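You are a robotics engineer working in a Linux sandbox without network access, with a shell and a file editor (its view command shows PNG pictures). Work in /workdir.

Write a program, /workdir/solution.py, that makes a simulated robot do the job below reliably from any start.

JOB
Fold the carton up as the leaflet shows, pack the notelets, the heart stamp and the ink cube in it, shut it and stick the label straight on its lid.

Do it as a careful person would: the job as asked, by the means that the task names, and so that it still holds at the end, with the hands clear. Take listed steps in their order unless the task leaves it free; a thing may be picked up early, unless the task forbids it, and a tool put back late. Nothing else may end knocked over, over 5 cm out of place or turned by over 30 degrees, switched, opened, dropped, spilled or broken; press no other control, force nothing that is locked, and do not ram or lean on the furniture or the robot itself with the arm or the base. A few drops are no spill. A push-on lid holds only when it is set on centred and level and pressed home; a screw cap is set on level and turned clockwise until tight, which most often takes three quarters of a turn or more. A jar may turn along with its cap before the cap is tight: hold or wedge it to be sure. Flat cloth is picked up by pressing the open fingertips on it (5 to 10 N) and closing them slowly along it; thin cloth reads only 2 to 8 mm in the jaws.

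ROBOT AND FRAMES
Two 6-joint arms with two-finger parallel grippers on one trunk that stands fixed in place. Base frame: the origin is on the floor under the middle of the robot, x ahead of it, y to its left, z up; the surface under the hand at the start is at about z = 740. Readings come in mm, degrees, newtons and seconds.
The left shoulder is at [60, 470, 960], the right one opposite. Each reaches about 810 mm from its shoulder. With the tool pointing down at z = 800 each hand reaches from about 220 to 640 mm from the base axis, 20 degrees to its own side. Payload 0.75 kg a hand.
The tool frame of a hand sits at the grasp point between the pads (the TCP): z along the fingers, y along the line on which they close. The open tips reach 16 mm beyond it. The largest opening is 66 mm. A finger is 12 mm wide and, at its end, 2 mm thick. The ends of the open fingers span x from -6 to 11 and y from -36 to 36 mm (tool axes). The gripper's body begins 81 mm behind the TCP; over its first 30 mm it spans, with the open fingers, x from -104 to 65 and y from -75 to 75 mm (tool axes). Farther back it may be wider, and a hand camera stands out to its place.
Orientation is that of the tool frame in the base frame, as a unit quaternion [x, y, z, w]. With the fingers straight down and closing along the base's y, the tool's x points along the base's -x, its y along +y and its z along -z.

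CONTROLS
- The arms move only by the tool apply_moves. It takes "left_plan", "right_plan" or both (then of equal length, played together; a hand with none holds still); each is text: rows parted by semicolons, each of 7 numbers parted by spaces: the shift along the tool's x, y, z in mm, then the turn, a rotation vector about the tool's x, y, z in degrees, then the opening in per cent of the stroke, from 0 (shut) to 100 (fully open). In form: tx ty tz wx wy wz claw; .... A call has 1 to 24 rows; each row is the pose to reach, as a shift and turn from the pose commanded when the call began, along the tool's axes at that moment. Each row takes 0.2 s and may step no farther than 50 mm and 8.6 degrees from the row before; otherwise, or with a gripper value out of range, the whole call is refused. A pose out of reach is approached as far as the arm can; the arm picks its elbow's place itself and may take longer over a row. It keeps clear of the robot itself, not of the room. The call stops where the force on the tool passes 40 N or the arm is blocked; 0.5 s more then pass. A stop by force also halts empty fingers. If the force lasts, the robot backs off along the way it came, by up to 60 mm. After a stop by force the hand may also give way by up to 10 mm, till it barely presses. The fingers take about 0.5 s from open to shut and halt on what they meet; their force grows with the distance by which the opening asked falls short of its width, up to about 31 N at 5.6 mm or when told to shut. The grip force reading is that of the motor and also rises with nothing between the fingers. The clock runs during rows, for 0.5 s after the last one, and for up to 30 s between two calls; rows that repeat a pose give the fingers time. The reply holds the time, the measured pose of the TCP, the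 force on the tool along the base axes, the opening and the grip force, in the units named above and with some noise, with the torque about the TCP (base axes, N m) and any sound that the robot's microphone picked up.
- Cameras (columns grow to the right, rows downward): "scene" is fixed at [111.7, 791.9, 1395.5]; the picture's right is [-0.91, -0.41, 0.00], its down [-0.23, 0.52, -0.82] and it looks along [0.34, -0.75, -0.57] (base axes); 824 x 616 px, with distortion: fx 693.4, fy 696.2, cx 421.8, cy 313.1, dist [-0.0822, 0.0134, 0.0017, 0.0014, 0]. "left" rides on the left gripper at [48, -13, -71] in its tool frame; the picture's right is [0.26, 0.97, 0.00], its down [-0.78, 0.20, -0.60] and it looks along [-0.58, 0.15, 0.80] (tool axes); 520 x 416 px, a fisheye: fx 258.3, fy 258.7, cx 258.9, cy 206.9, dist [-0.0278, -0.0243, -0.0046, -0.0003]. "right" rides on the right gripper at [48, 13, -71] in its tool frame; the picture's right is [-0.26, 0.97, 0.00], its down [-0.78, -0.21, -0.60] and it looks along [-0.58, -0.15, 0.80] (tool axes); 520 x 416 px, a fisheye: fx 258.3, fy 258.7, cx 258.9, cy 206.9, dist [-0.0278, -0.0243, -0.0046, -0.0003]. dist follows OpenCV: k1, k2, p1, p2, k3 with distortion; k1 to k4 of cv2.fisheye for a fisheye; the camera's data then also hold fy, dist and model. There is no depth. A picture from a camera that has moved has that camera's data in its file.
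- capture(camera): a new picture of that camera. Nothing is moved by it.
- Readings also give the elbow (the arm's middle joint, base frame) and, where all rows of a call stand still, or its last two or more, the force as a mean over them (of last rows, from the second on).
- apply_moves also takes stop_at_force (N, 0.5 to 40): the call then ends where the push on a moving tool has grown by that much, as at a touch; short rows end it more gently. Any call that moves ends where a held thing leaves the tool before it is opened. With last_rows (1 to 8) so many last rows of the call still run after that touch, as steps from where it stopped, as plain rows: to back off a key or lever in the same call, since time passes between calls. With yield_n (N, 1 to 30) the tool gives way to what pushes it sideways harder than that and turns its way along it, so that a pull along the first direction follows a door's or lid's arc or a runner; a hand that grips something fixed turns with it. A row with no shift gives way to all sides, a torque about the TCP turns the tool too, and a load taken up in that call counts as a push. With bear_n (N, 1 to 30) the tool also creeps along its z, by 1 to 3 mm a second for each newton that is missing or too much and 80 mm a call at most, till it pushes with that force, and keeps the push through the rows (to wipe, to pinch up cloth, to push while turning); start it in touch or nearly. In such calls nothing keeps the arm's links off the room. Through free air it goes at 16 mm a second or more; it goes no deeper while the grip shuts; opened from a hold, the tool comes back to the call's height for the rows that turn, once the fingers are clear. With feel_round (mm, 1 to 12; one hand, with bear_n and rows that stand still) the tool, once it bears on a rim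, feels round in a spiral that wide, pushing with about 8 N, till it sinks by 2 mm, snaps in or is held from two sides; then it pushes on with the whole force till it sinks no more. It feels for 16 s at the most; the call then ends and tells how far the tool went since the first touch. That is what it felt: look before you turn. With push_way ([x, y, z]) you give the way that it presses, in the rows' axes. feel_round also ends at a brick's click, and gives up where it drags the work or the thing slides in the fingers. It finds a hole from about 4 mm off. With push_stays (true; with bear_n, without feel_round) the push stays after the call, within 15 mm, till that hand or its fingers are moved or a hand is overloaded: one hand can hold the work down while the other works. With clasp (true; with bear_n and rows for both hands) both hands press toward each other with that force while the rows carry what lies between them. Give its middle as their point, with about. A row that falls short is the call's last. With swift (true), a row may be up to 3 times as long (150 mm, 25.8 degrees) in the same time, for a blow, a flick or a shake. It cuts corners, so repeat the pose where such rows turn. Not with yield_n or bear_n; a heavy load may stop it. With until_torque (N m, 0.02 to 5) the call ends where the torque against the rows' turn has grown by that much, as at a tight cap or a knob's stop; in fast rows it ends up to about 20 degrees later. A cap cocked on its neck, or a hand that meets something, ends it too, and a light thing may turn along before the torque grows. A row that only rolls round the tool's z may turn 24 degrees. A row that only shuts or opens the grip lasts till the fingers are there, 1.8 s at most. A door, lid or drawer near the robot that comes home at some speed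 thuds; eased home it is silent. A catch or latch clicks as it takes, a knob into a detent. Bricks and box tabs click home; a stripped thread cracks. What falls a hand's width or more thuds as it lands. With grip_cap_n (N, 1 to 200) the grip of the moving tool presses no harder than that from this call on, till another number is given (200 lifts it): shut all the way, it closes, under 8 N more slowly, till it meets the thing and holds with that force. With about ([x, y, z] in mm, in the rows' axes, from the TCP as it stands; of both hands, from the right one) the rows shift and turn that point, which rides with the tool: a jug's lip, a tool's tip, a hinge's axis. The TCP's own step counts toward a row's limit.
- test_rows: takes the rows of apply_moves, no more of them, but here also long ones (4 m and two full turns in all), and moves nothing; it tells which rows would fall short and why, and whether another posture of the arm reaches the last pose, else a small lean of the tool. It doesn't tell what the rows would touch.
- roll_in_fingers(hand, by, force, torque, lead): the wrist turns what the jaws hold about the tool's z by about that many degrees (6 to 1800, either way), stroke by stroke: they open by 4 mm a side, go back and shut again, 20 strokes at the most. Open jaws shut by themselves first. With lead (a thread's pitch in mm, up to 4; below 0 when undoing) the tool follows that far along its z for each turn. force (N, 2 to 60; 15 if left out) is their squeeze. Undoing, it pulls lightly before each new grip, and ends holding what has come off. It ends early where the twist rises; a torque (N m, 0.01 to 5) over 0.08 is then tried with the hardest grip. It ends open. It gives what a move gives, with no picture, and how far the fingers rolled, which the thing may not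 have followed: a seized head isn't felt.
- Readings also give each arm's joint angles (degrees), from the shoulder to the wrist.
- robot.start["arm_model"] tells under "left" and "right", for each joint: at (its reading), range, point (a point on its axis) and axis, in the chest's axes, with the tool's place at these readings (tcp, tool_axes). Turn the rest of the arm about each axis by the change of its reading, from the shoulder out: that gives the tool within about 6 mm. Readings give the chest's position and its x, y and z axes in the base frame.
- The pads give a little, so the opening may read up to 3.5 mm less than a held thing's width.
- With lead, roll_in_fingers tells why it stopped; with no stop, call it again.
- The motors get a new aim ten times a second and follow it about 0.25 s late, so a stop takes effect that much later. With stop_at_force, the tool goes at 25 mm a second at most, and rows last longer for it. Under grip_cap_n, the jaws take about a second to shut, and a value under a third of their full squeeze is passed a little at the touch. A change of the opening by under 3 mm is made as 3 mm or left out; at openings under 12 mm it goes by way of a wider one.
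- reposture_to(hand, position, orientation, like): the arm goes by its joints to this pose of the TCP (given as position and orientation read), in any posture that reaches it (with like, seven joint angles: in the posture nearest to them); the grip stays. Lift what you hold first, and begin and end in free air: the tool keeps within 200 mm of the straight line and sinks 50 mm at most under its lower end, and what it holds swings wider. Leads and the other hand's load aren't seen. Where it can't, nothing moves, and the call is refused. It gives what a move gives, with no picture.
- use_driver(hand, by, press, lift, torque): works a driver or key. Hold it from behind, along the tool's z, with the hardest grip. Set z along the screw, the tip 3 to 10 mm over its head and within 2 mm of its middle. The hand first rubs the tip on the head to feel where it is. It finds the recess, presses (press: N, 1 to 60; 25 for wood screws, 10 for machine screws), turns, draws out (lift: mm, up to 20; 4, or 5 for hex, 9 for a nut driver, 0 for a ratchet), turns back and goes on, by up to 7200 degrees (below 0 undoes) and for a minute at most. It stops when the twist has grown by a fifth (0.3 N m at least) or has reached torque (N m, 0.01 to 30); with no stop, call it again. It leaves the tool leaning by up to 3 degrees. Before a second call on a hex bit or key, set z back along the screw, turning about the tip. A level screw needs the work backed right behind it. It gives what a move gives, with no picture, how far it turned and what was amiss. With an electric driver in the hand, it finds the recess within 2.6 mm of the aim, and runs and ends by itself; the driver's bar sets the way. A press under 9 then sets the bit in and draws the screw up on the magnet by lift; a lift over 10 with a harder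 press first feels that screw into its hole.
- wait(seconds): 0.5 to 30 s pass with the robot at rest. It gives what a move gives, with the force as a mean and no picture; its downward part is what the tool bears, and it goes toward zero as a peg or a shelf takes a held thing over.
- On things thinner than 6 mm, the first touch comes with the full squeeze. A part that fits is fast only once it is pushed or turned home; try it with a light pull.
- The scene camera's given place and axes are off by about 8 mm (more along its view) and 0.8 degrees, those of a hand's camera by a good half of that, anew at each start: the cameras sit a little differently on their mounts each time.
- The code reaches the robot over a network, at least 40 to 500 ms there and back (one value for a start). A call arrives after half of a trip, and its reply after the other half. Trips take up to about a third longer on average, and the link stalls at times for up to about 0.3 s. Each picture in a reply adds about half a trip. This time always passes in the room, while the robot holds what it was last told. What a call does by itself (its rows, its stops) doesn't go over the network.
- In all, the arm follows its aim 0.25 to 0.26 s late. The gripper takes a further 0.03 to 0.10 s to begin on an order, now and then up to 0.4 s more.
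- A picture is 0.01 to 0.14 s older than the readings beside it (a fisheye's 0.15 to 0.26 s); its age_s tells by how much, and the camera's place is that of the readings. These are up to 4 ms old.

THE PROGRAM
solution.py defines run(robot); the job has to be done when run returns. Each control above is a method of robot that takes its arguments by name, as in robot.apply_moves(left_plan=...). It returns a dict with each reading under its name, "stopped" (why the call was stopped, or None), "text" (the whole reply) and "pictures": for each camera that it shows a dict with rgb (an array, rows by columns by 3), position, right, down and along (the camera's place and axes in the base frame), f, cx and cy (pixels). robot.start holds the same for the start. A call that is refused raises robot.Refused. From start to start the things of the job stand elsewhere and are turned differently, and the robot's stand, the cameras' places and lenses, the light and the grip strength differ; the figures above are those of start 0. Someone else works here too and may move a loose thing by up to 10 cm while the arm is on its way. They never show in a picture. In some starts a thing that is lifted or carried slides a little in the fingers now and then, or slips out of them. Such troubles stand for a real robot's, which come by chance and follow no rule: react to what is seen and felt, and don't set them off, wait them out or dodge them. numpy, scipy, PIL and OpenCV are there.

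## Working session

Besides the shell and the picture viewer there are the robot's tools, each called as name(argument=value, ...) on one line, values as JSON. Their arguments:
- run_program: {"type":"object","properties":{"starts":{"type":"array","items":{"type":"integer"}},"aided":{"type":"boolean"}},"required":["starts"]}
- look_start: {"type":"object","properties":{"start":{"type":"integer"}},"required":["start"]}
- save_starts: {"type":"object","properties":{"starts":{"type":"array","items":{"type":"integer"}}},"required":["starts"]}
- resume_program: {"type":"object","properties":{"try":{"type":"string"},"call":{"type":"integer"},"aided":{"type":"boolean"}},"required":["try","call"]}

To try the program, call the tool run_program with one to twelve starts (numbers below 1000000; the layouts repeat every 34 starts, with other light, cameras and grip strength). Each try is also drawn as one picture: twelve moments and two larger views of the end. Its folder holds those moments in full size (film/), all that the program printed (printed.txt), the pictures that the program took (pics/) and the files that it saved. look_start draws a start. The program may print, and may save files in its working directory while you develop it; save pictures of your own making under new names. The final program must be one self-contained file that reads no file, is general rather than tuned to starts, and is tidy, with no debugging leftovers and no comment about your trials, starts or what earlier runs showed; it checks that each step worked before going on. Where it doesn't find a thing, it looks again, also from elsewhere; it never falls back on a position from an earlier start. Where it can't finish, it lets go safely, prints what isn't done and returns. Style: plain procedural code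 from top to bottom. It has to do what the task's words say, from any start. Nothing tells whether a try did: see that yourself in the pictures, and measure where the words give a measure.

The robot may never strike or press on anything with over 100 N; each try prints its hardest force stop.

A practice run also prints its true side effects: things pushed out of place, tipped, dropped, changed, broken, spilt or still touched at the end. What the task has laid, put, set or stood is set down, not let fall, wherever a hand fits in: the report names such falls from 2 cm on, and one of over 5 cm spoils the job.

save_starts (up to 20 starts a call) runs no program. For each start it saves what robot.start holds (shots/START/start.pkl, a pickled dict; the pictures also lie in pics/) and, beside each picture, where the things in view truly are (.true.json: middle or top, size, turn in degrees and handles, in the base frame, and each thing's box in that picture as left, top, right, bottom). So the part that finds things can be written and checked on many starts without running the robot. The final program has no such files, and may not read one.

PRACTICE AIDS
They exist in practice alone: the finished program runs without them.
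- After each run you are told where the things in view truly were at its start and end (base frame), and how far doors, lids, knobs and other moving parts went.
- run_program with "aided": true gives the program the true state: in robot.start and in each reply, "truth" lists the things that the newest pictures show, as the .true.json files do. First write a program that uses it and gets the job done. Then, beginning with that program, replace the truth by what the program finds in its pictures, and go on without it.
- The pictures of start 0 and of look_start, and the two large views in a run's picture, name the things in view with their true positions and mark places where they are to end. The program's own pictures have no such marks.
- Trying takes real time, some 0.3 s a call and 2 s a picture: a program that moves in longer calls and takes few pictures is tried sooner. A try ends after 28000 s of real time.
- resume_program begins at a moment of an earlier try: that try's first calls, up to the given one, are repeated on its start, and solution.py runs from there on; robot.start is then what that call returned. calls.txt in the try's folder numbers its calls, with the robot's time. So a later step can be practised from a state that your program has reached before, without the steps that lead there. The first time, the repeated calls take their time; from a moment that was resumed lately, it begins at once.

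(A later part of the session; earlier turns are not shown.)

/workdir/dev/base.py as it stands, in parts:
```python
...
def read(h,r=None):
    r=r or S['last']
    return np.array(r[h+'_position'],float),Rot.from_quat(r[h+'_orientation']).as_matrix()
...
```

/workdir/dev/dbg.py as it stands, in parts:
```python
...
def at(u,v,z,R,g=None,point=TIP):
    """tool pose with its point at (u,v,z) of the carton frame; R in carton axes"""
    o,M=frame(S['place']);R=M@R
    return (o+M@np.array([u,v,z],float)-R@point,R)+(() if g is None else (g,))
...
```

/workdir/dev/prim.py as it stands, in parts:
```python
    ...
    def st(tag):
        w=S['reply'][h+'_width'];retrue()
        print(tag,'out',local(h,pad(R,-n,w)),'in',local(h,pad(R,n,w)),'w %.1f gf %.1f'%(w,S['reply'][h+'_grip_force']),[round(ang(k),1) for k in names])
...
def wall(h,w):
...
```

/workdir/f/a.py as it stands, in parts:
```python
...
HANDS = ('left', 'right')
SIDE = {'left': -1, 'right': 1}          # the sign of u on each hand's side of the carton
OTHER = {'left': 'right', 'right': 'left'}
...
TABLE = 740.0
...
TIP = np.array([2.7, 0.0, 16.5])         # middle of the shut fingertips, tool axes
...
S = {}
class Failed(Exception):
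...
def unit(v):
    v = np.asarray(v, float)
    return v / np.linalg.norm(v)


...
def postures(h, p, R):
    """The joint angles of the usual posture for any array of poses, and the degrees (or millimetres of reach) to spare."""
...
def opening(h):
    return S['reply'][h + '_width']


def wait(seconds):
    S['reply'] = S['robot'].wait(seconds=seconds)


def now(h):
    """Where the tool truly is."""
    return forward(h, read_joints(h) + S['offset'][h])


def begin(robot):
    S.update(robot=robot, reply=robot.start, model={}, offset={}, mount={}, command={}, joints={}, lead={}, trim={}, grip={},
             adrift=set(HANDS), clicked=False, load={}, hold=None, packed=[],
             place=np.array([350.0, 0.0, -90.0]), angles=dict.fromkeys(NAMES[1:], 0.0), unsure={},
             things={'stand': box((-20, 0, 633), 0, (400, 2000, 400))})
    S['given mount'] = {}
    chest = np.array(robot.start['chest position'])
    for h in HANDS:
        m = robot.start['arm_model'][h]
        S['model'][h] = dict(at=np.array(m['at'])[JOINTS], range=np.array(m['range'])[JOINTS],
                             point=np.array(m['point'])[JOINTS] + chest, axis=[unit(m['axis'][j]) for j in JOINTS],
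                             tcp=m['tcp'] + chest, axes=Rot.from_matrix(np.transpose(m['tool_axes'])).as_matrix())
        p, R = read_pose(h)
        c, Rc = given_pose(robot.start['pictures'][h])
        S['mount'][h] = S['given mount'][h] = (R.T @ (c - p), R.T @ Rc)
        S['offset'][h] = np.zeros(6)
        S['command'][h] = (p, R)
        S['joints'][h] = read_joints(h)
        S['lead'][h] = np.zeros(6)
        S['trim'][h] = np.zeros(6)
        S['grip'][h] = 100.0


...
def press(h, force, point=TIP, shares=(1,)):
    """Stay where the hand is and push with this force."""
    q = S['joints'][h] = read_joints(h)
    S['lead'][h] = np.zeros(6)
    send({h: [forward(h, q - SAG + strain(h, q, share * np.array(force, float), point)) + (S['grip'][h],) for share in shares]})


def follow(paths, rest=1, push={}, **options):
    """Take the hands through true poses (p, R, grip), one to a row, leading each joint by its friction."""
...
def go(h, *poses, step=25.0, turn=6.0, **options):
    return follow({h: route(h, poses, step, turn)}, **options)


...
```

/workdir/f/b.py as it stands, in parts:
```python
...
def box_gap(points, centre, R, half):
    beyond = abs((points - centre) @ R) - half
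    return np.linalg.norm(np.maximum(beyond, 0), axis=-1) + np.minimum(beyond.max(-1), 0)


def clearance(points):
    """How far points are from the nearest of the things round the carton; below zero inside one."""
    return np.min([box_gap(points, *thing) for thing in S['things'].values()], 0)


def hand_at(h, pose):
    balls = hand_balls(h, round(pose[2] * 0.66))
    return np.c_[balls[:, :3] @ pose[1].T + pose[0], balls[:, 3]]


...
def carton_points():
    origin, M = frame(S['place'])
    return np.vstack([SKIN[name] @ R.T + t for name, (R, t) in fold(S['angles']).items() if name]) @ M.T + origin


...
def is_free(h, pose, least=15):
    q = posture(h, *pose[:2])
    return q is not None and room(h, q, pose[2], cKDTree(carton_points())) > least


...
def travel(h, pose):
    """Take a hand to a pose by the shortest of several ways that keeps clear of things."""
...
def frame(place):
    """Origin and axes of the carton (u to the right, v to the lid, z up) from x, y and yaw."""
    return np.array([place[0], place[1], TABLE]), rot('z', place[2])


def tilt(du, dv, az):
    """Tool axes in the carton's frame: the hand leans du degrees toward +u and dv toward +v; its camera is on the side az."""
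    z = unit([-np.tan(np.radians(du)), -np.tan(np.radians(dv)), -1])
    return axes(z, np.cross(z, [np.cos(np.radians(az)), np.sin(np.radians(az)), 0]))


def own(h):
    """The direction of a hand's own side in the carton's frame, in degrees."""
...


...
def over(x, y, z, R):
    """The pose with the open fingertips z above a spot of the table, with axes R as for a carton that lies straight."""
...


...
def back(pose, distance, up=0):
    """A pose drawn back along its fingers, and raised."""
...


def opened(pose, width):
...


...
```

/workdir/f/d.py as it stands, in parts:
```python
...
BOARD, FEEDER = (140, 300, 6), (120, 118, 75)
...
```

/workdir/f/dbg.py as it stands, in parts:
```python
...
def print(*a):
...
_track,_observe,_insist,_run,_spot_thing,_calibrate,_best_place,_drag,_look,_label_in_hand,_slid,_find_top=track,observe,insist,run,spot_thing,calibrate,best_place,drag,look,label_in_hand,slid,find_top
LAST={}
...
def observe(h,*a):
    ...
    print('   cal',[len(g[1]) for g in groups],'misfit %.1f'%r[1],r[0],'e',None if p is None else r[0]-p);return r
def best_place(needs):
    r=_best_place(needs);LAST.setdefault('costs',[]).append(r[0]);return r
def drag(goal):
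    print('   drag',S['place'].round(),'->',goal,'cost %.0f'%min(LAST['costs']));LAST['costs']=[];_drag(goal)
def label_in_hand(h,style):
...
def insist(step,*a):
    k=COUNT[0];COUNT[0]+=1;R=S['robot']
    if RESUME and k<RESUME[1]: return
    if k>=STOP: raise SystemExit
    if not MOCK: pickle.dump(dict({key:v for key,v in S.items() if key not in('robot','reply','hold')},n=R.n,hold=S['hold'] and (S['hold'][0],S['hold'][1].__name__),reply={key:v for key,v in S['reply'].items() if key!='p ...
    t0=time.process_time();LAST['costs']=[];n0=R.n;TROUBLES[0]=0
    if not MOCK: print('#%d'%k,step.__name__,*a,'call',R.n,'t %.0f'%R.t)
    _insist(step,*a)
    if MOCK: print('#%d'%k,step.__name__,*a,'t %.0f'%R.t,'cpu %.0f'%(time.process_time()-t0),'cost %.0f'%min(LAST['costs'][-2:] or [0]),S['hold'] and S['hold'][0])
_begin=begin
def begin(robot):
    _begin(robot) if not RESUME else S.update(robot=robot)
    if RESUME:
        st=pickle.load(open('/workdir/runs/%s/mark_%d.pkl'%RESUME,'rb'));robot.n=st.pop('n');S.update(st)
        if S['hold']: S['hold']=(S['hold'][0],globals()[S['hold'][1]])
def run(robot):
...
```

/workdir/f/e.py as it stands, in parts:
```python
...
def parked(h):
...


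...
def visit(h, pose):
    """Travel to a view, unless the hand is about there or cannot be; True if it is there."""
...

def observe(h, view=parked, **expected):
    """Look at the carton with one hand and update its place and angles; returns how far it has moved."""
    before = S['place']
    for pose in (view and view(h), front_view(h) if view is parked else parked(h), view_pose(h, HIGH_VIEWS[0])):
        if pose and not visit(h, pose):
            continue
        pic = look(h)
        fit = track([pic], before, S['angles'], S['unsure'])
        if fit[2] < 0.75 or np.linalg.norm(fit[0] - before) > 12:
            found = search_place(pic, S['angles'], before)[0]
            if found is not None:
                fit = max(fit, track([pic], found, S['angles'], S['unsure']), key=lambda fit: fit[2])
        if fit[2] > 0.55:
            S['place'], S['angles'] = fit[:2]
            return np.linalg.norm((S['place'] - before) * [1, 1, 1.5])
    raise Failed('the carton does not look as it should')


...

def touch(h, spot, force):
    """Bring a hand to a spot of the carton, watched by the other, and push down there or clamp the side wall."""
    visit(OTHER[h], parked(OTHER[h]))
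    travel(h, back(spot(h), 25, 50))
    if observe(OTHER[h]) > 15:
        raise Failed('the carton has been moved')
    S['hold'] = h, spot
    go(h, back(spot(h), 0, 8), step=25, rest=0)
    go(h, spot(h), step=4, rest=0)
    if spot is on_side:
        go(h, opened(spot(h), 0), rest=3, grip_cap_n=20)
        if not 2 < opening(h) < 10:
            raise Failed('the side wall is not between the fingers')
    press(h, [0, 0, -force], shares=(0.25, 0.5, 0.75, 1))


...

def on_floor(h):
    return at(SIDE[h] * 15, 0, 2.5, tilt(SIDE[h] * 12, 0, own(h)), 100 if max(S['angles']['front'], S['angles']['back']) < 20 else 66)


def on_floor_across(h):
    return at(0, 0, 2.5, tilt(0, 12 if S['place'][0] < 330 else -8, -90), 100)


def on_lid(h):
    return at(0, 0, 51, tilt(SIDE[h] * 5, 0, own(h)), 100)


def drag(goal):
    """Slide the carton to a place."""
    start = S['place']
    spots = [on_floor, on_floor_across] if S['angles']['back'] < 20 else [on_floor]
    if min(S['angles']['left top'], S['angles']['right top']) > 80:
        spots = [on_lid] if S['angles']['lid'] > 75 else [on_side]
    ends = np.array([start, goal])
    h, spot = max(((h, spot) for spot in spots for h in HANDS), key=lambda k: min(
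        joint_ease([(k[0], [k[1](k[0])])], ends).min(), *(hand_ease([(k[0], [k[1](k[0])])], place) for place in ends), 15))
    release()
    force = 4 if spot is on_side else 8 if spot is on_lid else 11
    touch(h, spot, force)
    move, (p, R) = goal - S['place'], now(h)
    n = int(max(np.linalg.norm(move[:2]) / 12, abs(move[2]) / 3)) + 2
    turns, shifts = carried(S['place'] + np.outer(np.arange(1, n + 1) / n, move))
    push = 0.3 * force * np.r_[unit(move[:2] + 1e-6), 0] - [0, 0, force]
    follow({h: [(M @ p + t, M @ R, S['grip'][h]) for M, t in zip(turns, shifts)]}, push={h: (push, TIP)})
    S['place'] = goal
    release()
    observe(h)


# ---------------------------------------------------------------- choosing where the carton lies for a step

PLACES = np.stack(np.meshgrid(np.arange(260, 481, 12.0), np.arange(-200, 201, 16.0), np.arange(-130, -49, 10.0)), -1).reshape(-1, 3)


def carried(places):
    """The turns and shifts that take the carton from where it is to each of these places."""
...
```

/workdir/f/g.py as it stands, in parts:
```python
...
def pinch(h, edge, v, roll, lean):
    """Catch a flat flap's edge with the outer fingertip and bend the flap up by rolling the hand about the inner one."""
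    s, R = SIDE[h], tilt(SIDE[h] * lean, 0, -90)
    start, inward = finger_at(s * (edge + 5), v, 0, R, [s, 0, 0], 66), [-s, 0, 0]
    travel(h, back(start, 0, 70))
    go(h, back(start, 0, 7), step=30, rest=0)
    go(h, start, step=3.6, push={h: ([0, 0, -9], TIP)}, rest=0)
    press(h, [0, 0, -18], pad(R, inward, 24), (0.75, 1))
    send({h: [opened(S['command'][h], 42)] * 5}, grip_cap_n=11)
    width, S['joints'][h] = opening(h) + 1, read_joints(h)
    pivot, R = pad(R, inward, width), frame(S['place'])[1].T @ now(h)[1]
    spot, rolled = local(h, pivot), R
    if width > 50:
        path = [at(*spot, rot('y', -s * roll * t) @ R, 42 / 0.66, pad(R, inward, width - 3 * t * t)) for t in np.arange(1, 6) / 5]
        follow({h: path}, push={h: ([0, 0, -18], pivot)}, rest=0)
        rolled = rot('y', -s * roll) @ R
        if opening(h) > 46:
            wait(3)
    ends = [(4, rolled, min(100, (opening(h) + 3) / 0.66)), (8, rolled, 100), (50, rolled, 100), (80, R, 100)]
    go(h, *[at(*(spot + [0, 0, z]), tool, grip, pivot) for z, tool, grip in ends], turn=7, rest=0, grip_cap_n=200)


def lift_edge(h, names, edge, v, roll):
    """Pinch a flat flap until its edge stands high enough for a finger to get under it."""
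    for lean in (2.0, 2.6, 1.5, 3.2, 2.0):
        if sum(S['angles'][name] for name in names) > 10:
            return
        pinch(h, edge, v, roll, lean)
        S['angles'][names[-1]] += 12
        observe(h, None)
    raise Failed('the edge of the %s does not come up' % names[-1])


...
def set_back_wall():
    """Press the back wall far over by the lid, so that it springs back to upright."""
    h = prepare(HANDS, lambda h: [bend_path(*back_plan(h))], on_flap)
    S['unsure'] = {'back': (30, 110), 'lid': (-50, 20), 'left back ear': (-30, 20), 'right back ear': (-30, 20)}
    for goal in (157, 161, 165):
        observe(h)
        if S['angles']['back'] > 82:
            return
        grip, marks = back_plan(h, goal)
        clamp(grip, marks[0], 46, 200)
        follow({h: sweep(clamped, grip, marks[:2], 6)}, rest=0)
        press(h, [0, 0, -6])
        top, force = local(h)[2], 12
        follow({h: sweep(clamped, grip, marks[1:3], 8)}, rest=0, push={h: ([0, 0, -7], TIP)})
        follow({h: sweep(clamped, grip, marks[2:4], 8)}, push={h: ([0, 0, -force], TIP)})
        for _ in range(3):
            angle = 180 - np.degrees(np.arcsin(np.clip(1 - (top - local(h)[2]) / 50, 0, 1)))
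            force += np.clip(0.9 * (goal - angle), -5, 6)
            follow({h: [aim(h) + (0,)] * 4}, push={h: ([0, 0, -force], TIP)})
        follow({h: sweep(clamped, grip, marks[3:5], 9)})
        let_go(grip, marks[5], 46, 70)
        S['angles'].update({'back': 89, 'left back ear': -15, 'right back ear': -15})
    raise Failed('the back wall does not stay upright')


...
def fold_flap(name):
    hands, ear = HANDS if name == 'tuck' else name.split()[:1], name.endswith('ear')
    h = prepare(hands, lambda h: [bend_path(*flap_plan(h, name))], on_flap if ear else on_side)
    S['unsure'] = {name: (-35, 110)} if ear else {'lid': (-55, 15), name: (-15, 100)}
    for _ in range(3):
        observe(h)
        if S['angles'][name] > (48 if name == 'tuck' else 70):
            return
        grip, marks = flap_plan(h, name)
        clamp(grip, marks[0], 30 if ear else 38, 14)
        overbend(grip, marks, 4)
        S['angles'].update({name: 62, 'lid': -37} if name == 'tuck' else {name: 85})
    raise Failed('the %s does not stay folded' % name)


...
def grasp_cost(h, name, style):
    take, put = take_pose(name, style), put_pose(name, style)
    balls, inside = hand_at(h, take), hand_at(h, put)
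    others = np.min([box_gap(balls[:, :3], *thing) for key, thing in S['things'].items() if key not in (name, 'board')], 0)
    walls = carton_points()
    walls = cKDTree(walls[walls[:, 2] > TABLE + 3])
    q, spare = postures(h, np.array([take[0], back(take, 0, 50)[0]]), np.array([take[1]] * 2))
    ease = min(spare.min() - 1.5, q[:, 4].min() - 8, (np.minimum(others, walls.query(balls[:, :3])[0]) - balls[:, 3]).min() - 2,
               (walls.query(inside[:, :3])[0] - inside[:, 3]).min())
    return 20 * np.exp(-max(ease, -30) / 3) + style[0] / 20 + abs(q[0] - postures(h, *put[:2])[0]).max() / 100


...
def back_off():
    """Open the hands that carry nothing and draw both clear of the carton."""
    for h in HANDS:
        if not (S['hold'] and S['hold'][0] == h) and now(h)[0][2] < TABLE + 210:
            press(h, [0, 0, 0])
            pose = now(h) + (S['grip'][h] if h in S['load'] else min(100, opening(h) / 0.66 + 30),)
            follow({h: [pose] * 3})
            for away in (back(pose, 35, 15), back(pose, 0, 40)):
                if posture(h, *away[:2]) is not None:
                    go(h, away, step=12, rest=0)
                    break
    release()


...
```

View /tmp/m.png

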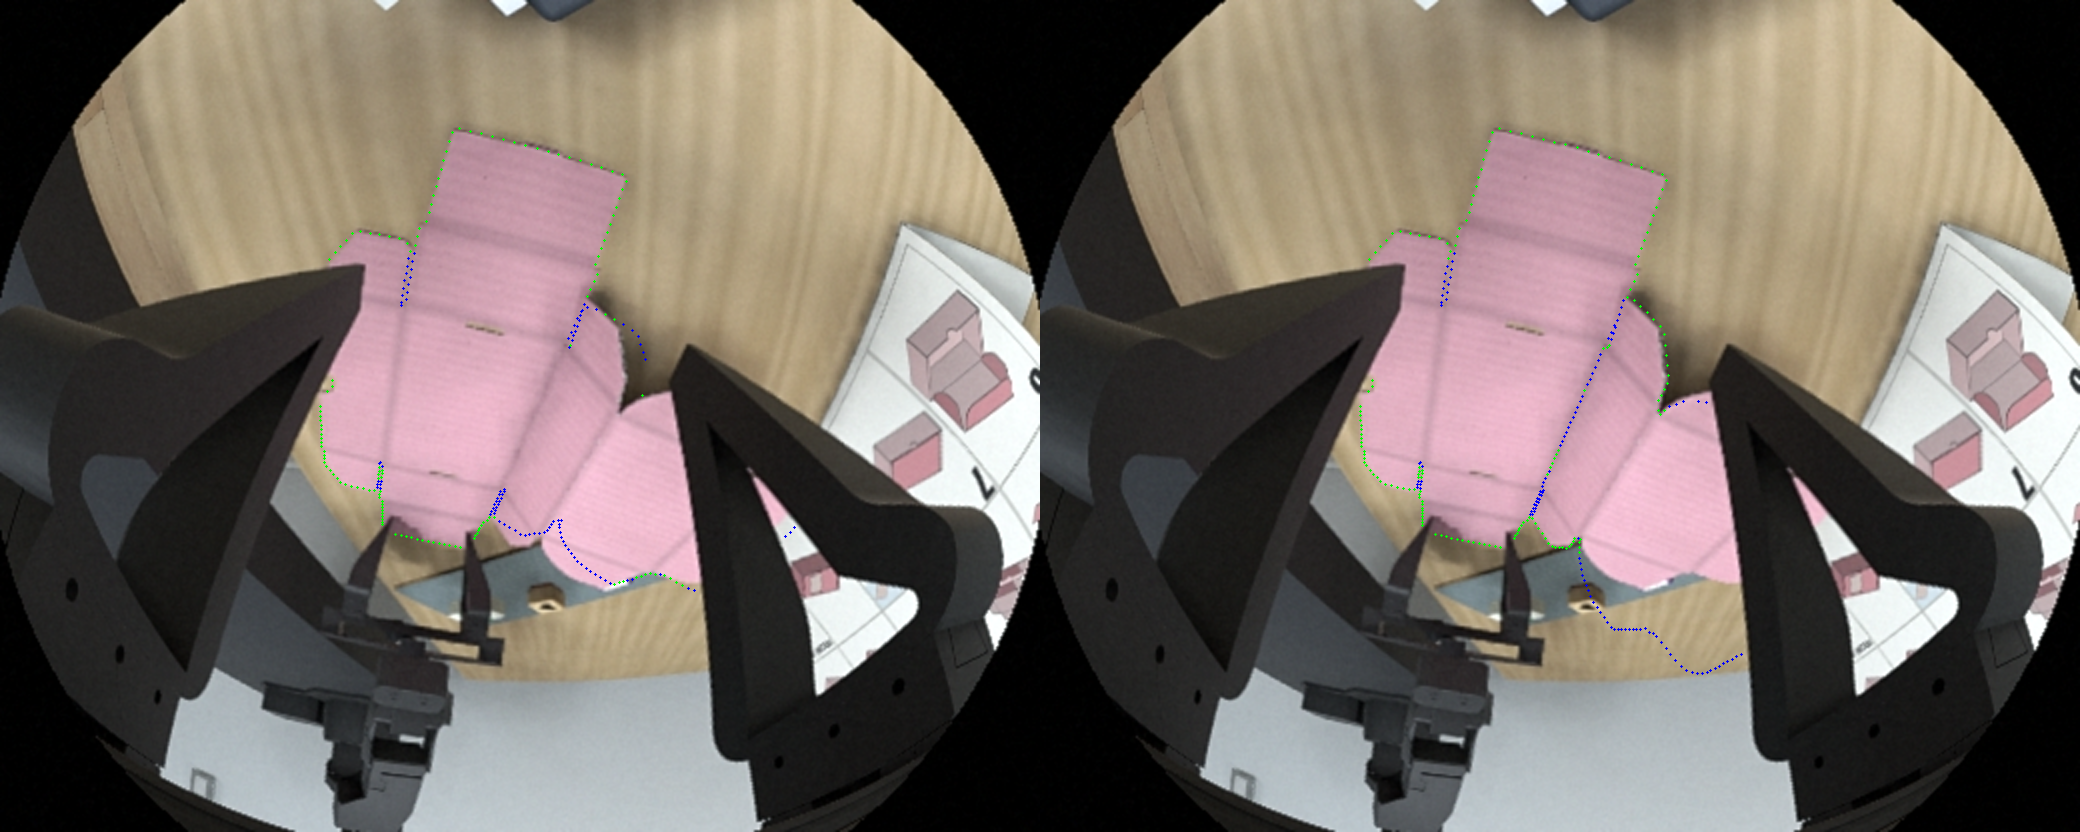

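```bash
cd /workdir/f; mkdir -p old; cp *.py old/; python3 - <<'E'
import re
s=open('e.py').read()
a=s.index('def touch(h, spot, force):')
new='''def on_floor(h):
    return at(SIDE[h] * 15, 0, 2.5, tilt(SIDE[h] * 12, 0, own(h)), 100 if max(S['angles']['front'], S['angles']['back']) < 20 else 66)


def on_floor_across(h):
    return at(0, 0, 2.5, tilt(0, 12 if S['place'][0] < 330 else -8, -90), 100)


def on_lid(h):
    return at(0, 0, 51, tilt(SIDE[h] * 5, 0, own(h)), 100)


def on_board(h):
    """The shut fingertips on a free part of the parts board, well away from the carton."""
    (centre, R, half), carton = S['things']['board'], cKDTree(carton_points())
    for x, y, _ in sorted((centre + R @ [a, b, half[2]] for a in (-52, 52) for b in (-130, -45, 45, 130)), key=lambda p: -carton.query(p)[0]):
        for lean in (0, 20):
            pose = opened(over(x, y, BOARD[2] + 2, tilt(0, -lean, -90)), 0)
            if is_free(h, back(pose, 0, 8), 7) and is_free(h, back(pose, 25, 50), 7):
                return pose
    raise Failed('there is no room for a finger on the parts board')


def touch(h, spot, force):
    """Bring a hand to a spot, watched by the other if that is free, and push down there or clamp the side wall."""
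    if not S['holds']:
        visit(OTHER[h], parked(OTHER[h]))
    travel(h, back(spot(h), 25, 50))
    if not S['holds'] and observe(OTHER[h]) > 15:
        raise Failed('the carton has been moved')
    S['holds'][h], pose = spot, spot(h)
    go(h, back(pose, 0, 8), step=25, rest=0)
    go(h, pose, step=4, rest=0)
    if spot is on_side:
        go(h, opened(pose, 0), rest=3, grip_cap_n=20)
        if not 2 < opening(h) < 10:
            raise Failed('the side wall is not between the fingers')
    press(h, [0, 0, -force], shares=(0.25, 0.5, 0.75, 1))


def release():
    """Take the hands that hold the carton off it."""
    holds, S['holds'] = S['holds'], {}
    for h, spot in holds.items():
        press(h, [0, 0, 2])
        pose = now(h) + (60 if spot is on_side else S['grip'][h],)
        follow({h: [back(pose, 0, z) for z in (0, 0, 0)[:3 * (spot is on_side)] + (5, 12, 30, 60)]}, rest=0, grip_cap_n=200)
    for h in holds:
        visit(h, parked(h))


def drag_ways():
    """The ways {hand: spot} to take hold of the carton for dragging it; only a clamp or two hands far apart can turn it."""
    angles, floors = S['angles'], [on_floor, on_floor_across][:1 + (S['angles']['back'] < 20)]
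    if angles['lid'] > 75:
        return [({h: on_lid}, False) for h in HANDS]
    if min(angles['left top'], angles['right top']) > 80:
        return [({h: on_side}, True) for h in HANDS]
    flat = max(angles['left outer'], angles['right outer']) < 15
    if flat and box_gap(carton_points(), *S['things']['board']).min() < 4:
        return [({'left': spot, 'right': on_board}, False) for spot in floors + [on_flap]]
    return [(dict.fromkeys(HANDS, on_flap), True)] * flat + [({h: spot}, False) for spot in floors for h in HANDS]


def drag(goal, way):
    """Slide the carton to a place."""
    release()
    force = 4 if on_side in way.values() else 8 if on_lid in way.values() else 11
    for h, spot in way.items():
        touch(h, spot, force)
    move, paths, push = goal - S['place'], {}, {}
    n = int(max(np.linalg.norm(move[:2]) / 12, abs(move[2]) / 3)) + 2
    turns, shifts = carried(S['place'] + np.outer(np.arange(1, n + 1) / n, move))
    for h in (h for h in way if way[h] is not on_board):
        p, R = now(h)
        paths[h] = [(M @ p + t, M @ R, S['grip'][h]) for M, t in zip(turns, shifts)]
        taut = SIDE[h] * 0.2 * frame(goal)[1][:, 0] * (way[h] is on_flap)
        push[h] = force * (0.3 * unit(paths[h][-1][0] - p + 1e-6) + taut - [0, 0, 1]), TIP
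    follow(paths, push=push)
    S['place'] = goal
    release()
    observe(next(iter(way)))


# ---------------------------------------------------------------- choosing where the carton lies for a step

def carried(places):
    """The turns and shifts that take the carton from where it is to each of these places."""
    origin, M = frame(S['place'])
    turns = Rot.from_rotvec(places[:, 2:] * [0, 0, 1], degrees=True).as_matrix() @ M.T
    return turns, np.c_[places[:, :2], np.full(len(places), TABLE)] - turns @ origin


def joint_ease(needs, places):
    """For each place of the carton, the degrees that the joints have to spare on these paths [(hand, poses)]."""
    turns, shifts = carried(places)
    ease = []
    for h, path in needs:
        p, R = [np.array([pose[k] for pose in path]) for k in (0, 1)]
        q, spare = postures(h, p @ turns.transpose(0, 2, 1) + shifts[:, None], turns[:, None] @ R)
        jump = abs(np.diff(q, axis=1)).max((1, 2), initial=0)
        ease.append(np.minimum(np.minimum(spare - 1.5, q[..., 4] / 2 - 4).min(1), 100 - jump))
    return np.min(ease, 0)


def hand_ease(needs, place):
    """The millimetres that the hands have to spare to the things round the carton, with the carton at this place."""
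    (turn,), (shift,) = carried(place[None])
    balls = np.vstack([hand_at(h, pose) for h, path in needs for pose in path])
    return (clearance(balls[:, :3] @ turn.T + shift) - balls[:, 3]).min() - 4


def price(ease):
    return 20 * np.exp(-np.maximum(ease, -30) / 3)


def drag_plans():
    """The places that the carton may be dragged to, its own first, and for each the effort and the way of holding it."""
    yaws = np.r_[S['place'][2], np.arange(-130, -49, 10)]
    places = np.vstack([S['place'], np.stack(np.meshgrid(np.arange(260, 481, 12.0), np.arange(-200, 201, 16.0), yaws), -1).reshape(-1, 3)])
    ways, efforts = drag_ways(), []
    for way, turns in ways:
        needs = holding(way)
        ease = joint_ease(needs, places)
        ease = np.minimum(ease, min(ease[0], hand_ease(needs, places[0])))
        efforts.append(price(2 * ease) + (3 if turns else np.where(places[:, 2] == yaws[0], 4, np.inf)))
    effort = np.min(efforts, 0) + np.linalg.norm((places - places[0]) * [1, 1, 2], axis=1) / 120
    return places, np.r_[0, effort[1:]], [ways[k][0] for k in np.argmin(efforts, 0)]


def holding(way):
    return [(h, [spot(h), back(spot(h), 25, 50)]) for h, spot in way.items() if spot is not on_board]


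def best_place(needs, places, effort, ways):
    """The cost of doing these paths at the best of the places, and the number of that place."""
    joints, points, best = joint_ease(needs, places), carton_points()[::4], (np.inf, None)
    touching = (clearance(points) < 2).sum()
    for i in np.argsort(price(joints) + effort):
        if price(joints[i]) + effort[i] >= min(best[0], 200):
            break
        turns, shifts = carried(S['place'] + np.outer([0.15, 0.3, 0.5, 0.75, 1], places[i] - S['place']))
        moved = points @ turns.transpose(0, 2, 1) + shifts[:, None]
        ease = min(joints[i], clearance(moved[-1]).min() - 2, moved[-1][moved[-1][:, 2] < TABLE + 5, 0].min() - S['table edge'] + 12)
        if price(ease) + effort[i] < best[0]:
            total = price(min(ease, hand_ease(needs + holding(ways[i]) * bool(i), places[i]))) + effort[i]
            if total < best[0] and (clearance(moved) < 2).sum(1).max() <= touching + 1:
                best = total, i
    return best


def arrange(options, needs, extra=lambda option: 0):
    """Of several ways to do a step, pick the easiest and drag the carton to where it can be done; needs(option) gives its paths."""
    for attempt in range(5):
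        (places, effort, ways), best = drag_plans(), (200, None, None)
        effort[1:] += 2 * attempt
        for option in sorted(options, key=extra):
            if extra(option) < best[0]:
                cost, i = best_place(needs(option), places, effort, ways)
                best = min(best, (cost + extra(option), i, option), key=lambda plan: plan[0])
        if best[1] is None:
            break
        if best[1] == 0:
            return best[2]
        drag(places[best[1]], ways[best[1]])
    raise Failed('the carton cannot be brought to a place with room for this')


def prepare(hands, paths, spot):
    """Arrange the carton for one of these hands to follow its paths while the other holds it at a spot; returns the working hand."""
    h = arrange(hands, lambda h: [(h, path) for path in paths(h)] + holding({OTHER[h]: spot}), lambda h: 2 * (S['holds'] != {OTHER[h]: spot}))
    if S['holds'] != {OTHER[h]: spot}:
        release()
        touch(OTHER[h], spot, 5 if spot is on_side else 21)
    return h
'''
s=s[:a]+new
s=s.replace("def observe(h, view=parked, **expected):","def observe(h, view=parked):")
open('e.py','w').write(s)
s=open('a.py').read()
s=s.replace("hold=None","holds={}");open('a.py','w').write(s)
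s=open('g.py').read()
s=s.replace("if not (S['hold'] and S['hold'][0] == h) and now","if h not in S['holds'] and now")
s=s.replace("20 * np.exp(-max(ease, -30) / 3)","price(ease)")
s=s.replace("""        if opening(h) > 46:
            wait(3)
""","""        if opening(h) > 46:
            wait(3)
    caught = opening(h) > 46
""")
s=s.replace("""turn=7, rest=0, grip_cap_n=200)


def lift_edge""","""turn=7, rest=0, grip_cap_n=200)
    return caught


def lift_edge""")
s=s.replace("""    for lean in (2.0, 2.6, 1.5, 3.2, 2.0):
        if sum(S['angles'][name] for name in names) > 10:
            return
        pinch(h, edge, v, roll, lean)
        S['angles'][names[-1]] += 12
""","""    caught = False
    for lean in (2.0, 2.6, 1.5, 3.2, 2.0):
        if sum(S['angles'][name] for name in names) > (6 if caught else 14):
            return
        caught = pinch(h, edge, v, roll, lean)
        S['angles'][names[-1]] += 16 * caught
""")
s=s.replace("'left back ear': (-30, 20), 'right back ear': (-30, 20)}","'left back ear': (-45, 20), 'right back ear': (-45, 20)}")
s=s.replace("'left back ear': -15, 'right back ear': -15","'left back ear': -33, 'right back ear': -33")
s=s.replace("{name: (-35, 110)}","{name: (-45, 110)}")
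open('g.py','w').write(s)
s=open('dbg.py').read()
s=s.replace("""def best_place(needs):
    r=_best_place(needs);""","""def best_place(*a):
    r=_best_place(*a);""")
s=s.replace("""def drag(goal):
    print('   drag',S['place'].round(),'->',goal,'cost %.0f'%min(LAST['costs']));LAST['costs']=[];_drag(goal)""","""def drag(goal,way):
    print('   drag',S['place'].round(),'->',goal.round(),' '.join(h[0]+':'+f.__name__[3:] for h,f in way.items()),'cost %.0f'%min(LAST['costs']));LAST['costs']=[];_drag(goal,way)""")
s=s.replace("if key not in('robot','reply','hold')},n=R.n,hold=S['hold'] and (S['hold'][0],S['hold'][1].__name__)","if key not in('robot','reply','holds')},n=R.n,holds={h:f.__name__ for h,f in S['holds'].items()}")
s=s.replace("S['hold'] and S['hold'][0])","list(S['holds']))")
s=s.replace("        if S['hold']: S['hold']=(S['hold'][0],globals()[S['hold'][1]])","        if 'hold' in st: S['holds']=dict([st['hold']] if st['hold'] else [])\n        S['holds']={h:globals()[f] for h,f in S['holds'].items()}")
open('dbg.py','w').write(s)
E
grep -n "S\['hold'\]" *.py; cat allmock; cat ../runs/064_start53/printed.txt | tail -32; ./b ""; time python3 ../dev/mock.py 31
```

```text
cd /workdir/f; for n in ${@:-$(seq 0 33)}; do echo $n; done | xargs -P2 -I{} sh -c 'OMP_NUM_THREADS=1 OPENBLAS_NUM_THREADS=1 python3 ../dev/mock.py {} > /tmp/mock_{}.txt 2>&1'
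python3 - ${@:-$(seq 0 33)} <<'P'
import sys,re
for n in sys.argv[1:]:
    L=open(f'/tmp/mock_{n}.txt').read().splitlines();out=[];k=0
    for l in L:
        if l.startswith('#'):
            k=int(l.split()[0][1:])+1;c=int(re.search(r'cost (\S+)',l)[1].replace('inf','999'))
            if c>5 and k<16 or c>5 and k==20: out.append('#%d:%d'%(k-1,c))
        elif 'TRAVEL' in l: out.append('#%d T%s'%(k,re.sub('[a-z]{4,} ?','',l[10:]).replace(' ','/')))
        elif 'Trouble' in l and (not out or l[9:40] not in out[-1]): out.append('#%d %s'%(k,l[9:90]))
        elif 'Error' in l or 'could not' in l: out.append(l)
    print(n,'drags',sum('drag ' in l for l in L),L[-1].split('time')[-1],' '.join(out)[:400])
P
 [180] l q0.86 [344 -39 -82] e[-2.1  2.6  0.6] 
 [184] l q0.87 [344 -39 -82] e[-2.1  2.9  0.5] 
 [189] l q0.85 [344 -39 -82] e[-1.8  3.3  0.7] ba 50/50 li -1/nan lbe 2/nan rbe 14/10
 [205] l q0.95 [344 -40 -82] e[-1.7  2.6  0.3] ba 91/90 li -32/nan lbe -33/nan rbe -9/-35
#4 set_front_wall call 205 t 387
   drag [344. -40. -82.] -> [380. -24. -70.] cost 3
 [211] r q0.92 [343 -40 -82] e[-1.9  1.9  0.3] 
 [220] l q0.92 [372 -29 -73] e[-2.1  3.3 -0.1] 
 [223] l q0.93 [372 -29 -73] e[-2.1  3.2  0.1] rbe -14/-35
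 [228] l q0.92 [372 -29 -73] e[-1.8  2.4  0. ] fr 71/71 lfe 1/nan rfe 7/5 rbe -15/-35
 [239] l q0.84 [372 -29 -73] e[-2.3  2.7  0.1] fr 91/90 lfe -17/nan rfe -17/-16 rbe -16/-35
#5 fold_flap left front ear call 239 t 435
   drag [372. -29. -73.] -> [392. -24. -90.] cost 4
 [245] l q0.90 [371 -29 -73] e[-2.6  2.8 -0. ] rbe -16/-35
 [254] r q0.89 [390 -26 -81] e[-2.4  1.8  0.7] 
   drag [390. -26. -81.] -> [392. -24. -90.] cost 3
 [258] l q0.91 [390 -25 -82] e[-2.5  2.9  0. ] rbe -20/-35
 [267] r q0.92 [390 -26 -81] e[-2.4  1.6  0.5] 
   drag [390. -26. -81.] -> [392. -24. -90.] cost 3
 [270] l q0.90 [390 -26 -82] e[-2.4  2.6  0.1] rbe -24/-35
 [279] r q0.90 [391 -26 -82] e[-3.3  2.1  0.7] 
 [282] l q0.83 [391 -25 -83] e[-3.1  2.7  0.4] 
 [287] l q0.81 [391 -25 -83] e[-2.6  2.5  0. ] lfe -17/nan
 [300] l q0.85 [393 -26 -84] e[-2.8  2.7 -0.2] lfe 83/nan
#6 fold_flap left back ear call 300 t 531
   drag [393. -26. -84.] -> [332. -24. -90.] cost 5
 [306] l q0.88 [393 -26 -84] e[-2.7  2.9  0. ] 
 [315] r q0.95 [336 -25 -88] e[-2.3  1.5  0.4] 
 [319] l q0.92 [335 -24 -88] e[-2.7  2.5  0. ] 
 [324] l q0.91 [335 -24 -88] e[-1.9  2.8  0. ] lbe -34/nan
 [336] l q0.94 [334 -24 -87] e[-2.3  3.2  0.1] lbe 86/nan
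end call 336 t 592
   views 5
#0 survey t 34 cpu 1 cost 0 []
   drag [ 363.   65. -106.] -> [ 356.  120. -106.] l:floor r:board cost 5
#1 raise_wall back t 120 cpu 8 cost 1 ['right']
   drag [ 356.  120. -106.] -> [ 380.   88. -106.] l:floor cost 6
#2 raise_wall front t 199 cpu 17 cost 2 ['right']
   drag [ 380.   88. -106.] -> [368. 120. -90.] l:flap r:flap cost 4
#3 set_back_wall t 263 cpu 3 cost 0 ['right']
#4 set_front_wall t 293 cpu 0 cost 1 ['left']
#5 fold_flap left front ear t 336 cpu 1 cost 1 ['right']
#6 fold_flap left back ear t 365 cpu 0 cost 2 ['right']
   drag [368. 120. -90.] -> [332.  88. -90.] l:flap r:flap cost 8
#7 fold_flap right front ear t 432 cpu 9 cost 4 ['left']
   drag [332.  88. -90.] -> [272.  72. -90.] l:flap r:flap cost 8
#8 fold_flap right back ear t 496 cpu 4 cost 4 ['left']
#9 raise_side right t 558 cpu 1 cost 4 ['left']
   drag [272.  72. -90.] -> [368.  40. -90.] r:floor cost 5
#10 raise_side left t 644 cpu 1 cost 0 ['right']
#11 roll_side left t 675 cpu 0 cost 1 ['right']
#12 roll_side right t 729 cpu 1 cost 2 ['left']
   drag [368.  40. -90.] -> [356.   8. -90.] r:side cost 3
#13 fold_flap right wing t 798 cpu 1 cost 0 ['left']
#14 fold_flap left wing t 843 cpu 1 cost 0 ['right']
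   drag [356.   8. -90.] -> [368.   8. -70.] l:side cost 4
#15 fold_flap tuck t 908 cpu 1 cost 0 ['right']
   slid (10, 90, 0) [0. 0. 0.] 0.00
#16 pack notelets t 946 cpu 1 cost 0 []
   slid (15, 90, 0) [0. 0. 0.] 0.00
#17 pack_cube t 981 cpu 1 cost 0 []
   slid (0, 90, 0) [0. 0. 0.] 0.00
#18 pack_cube t 1014 cpu 1 cost 0 []
#19 shut_lid t 1062 cpu 1 cost 0 []
   in hand (55, 0, 180) ((55, 0, 180), 0, 57) 0.00
#20 stick_label t 1104 cpu 1 cost 1 []
#21 smooth_label t 1150 cpu 0 cost 0 []
start 31 time 1164 calls 696
real	0m55.193s
user	0m54.180s
sys	0m0.426s
```

```bash
cd /workdir/f; ./b "TROUBLES[1]=2;QUIET=True"; nohup ./allmock > /tmp/allmock.txt 2>&1 &
```

```text
(no output)
```

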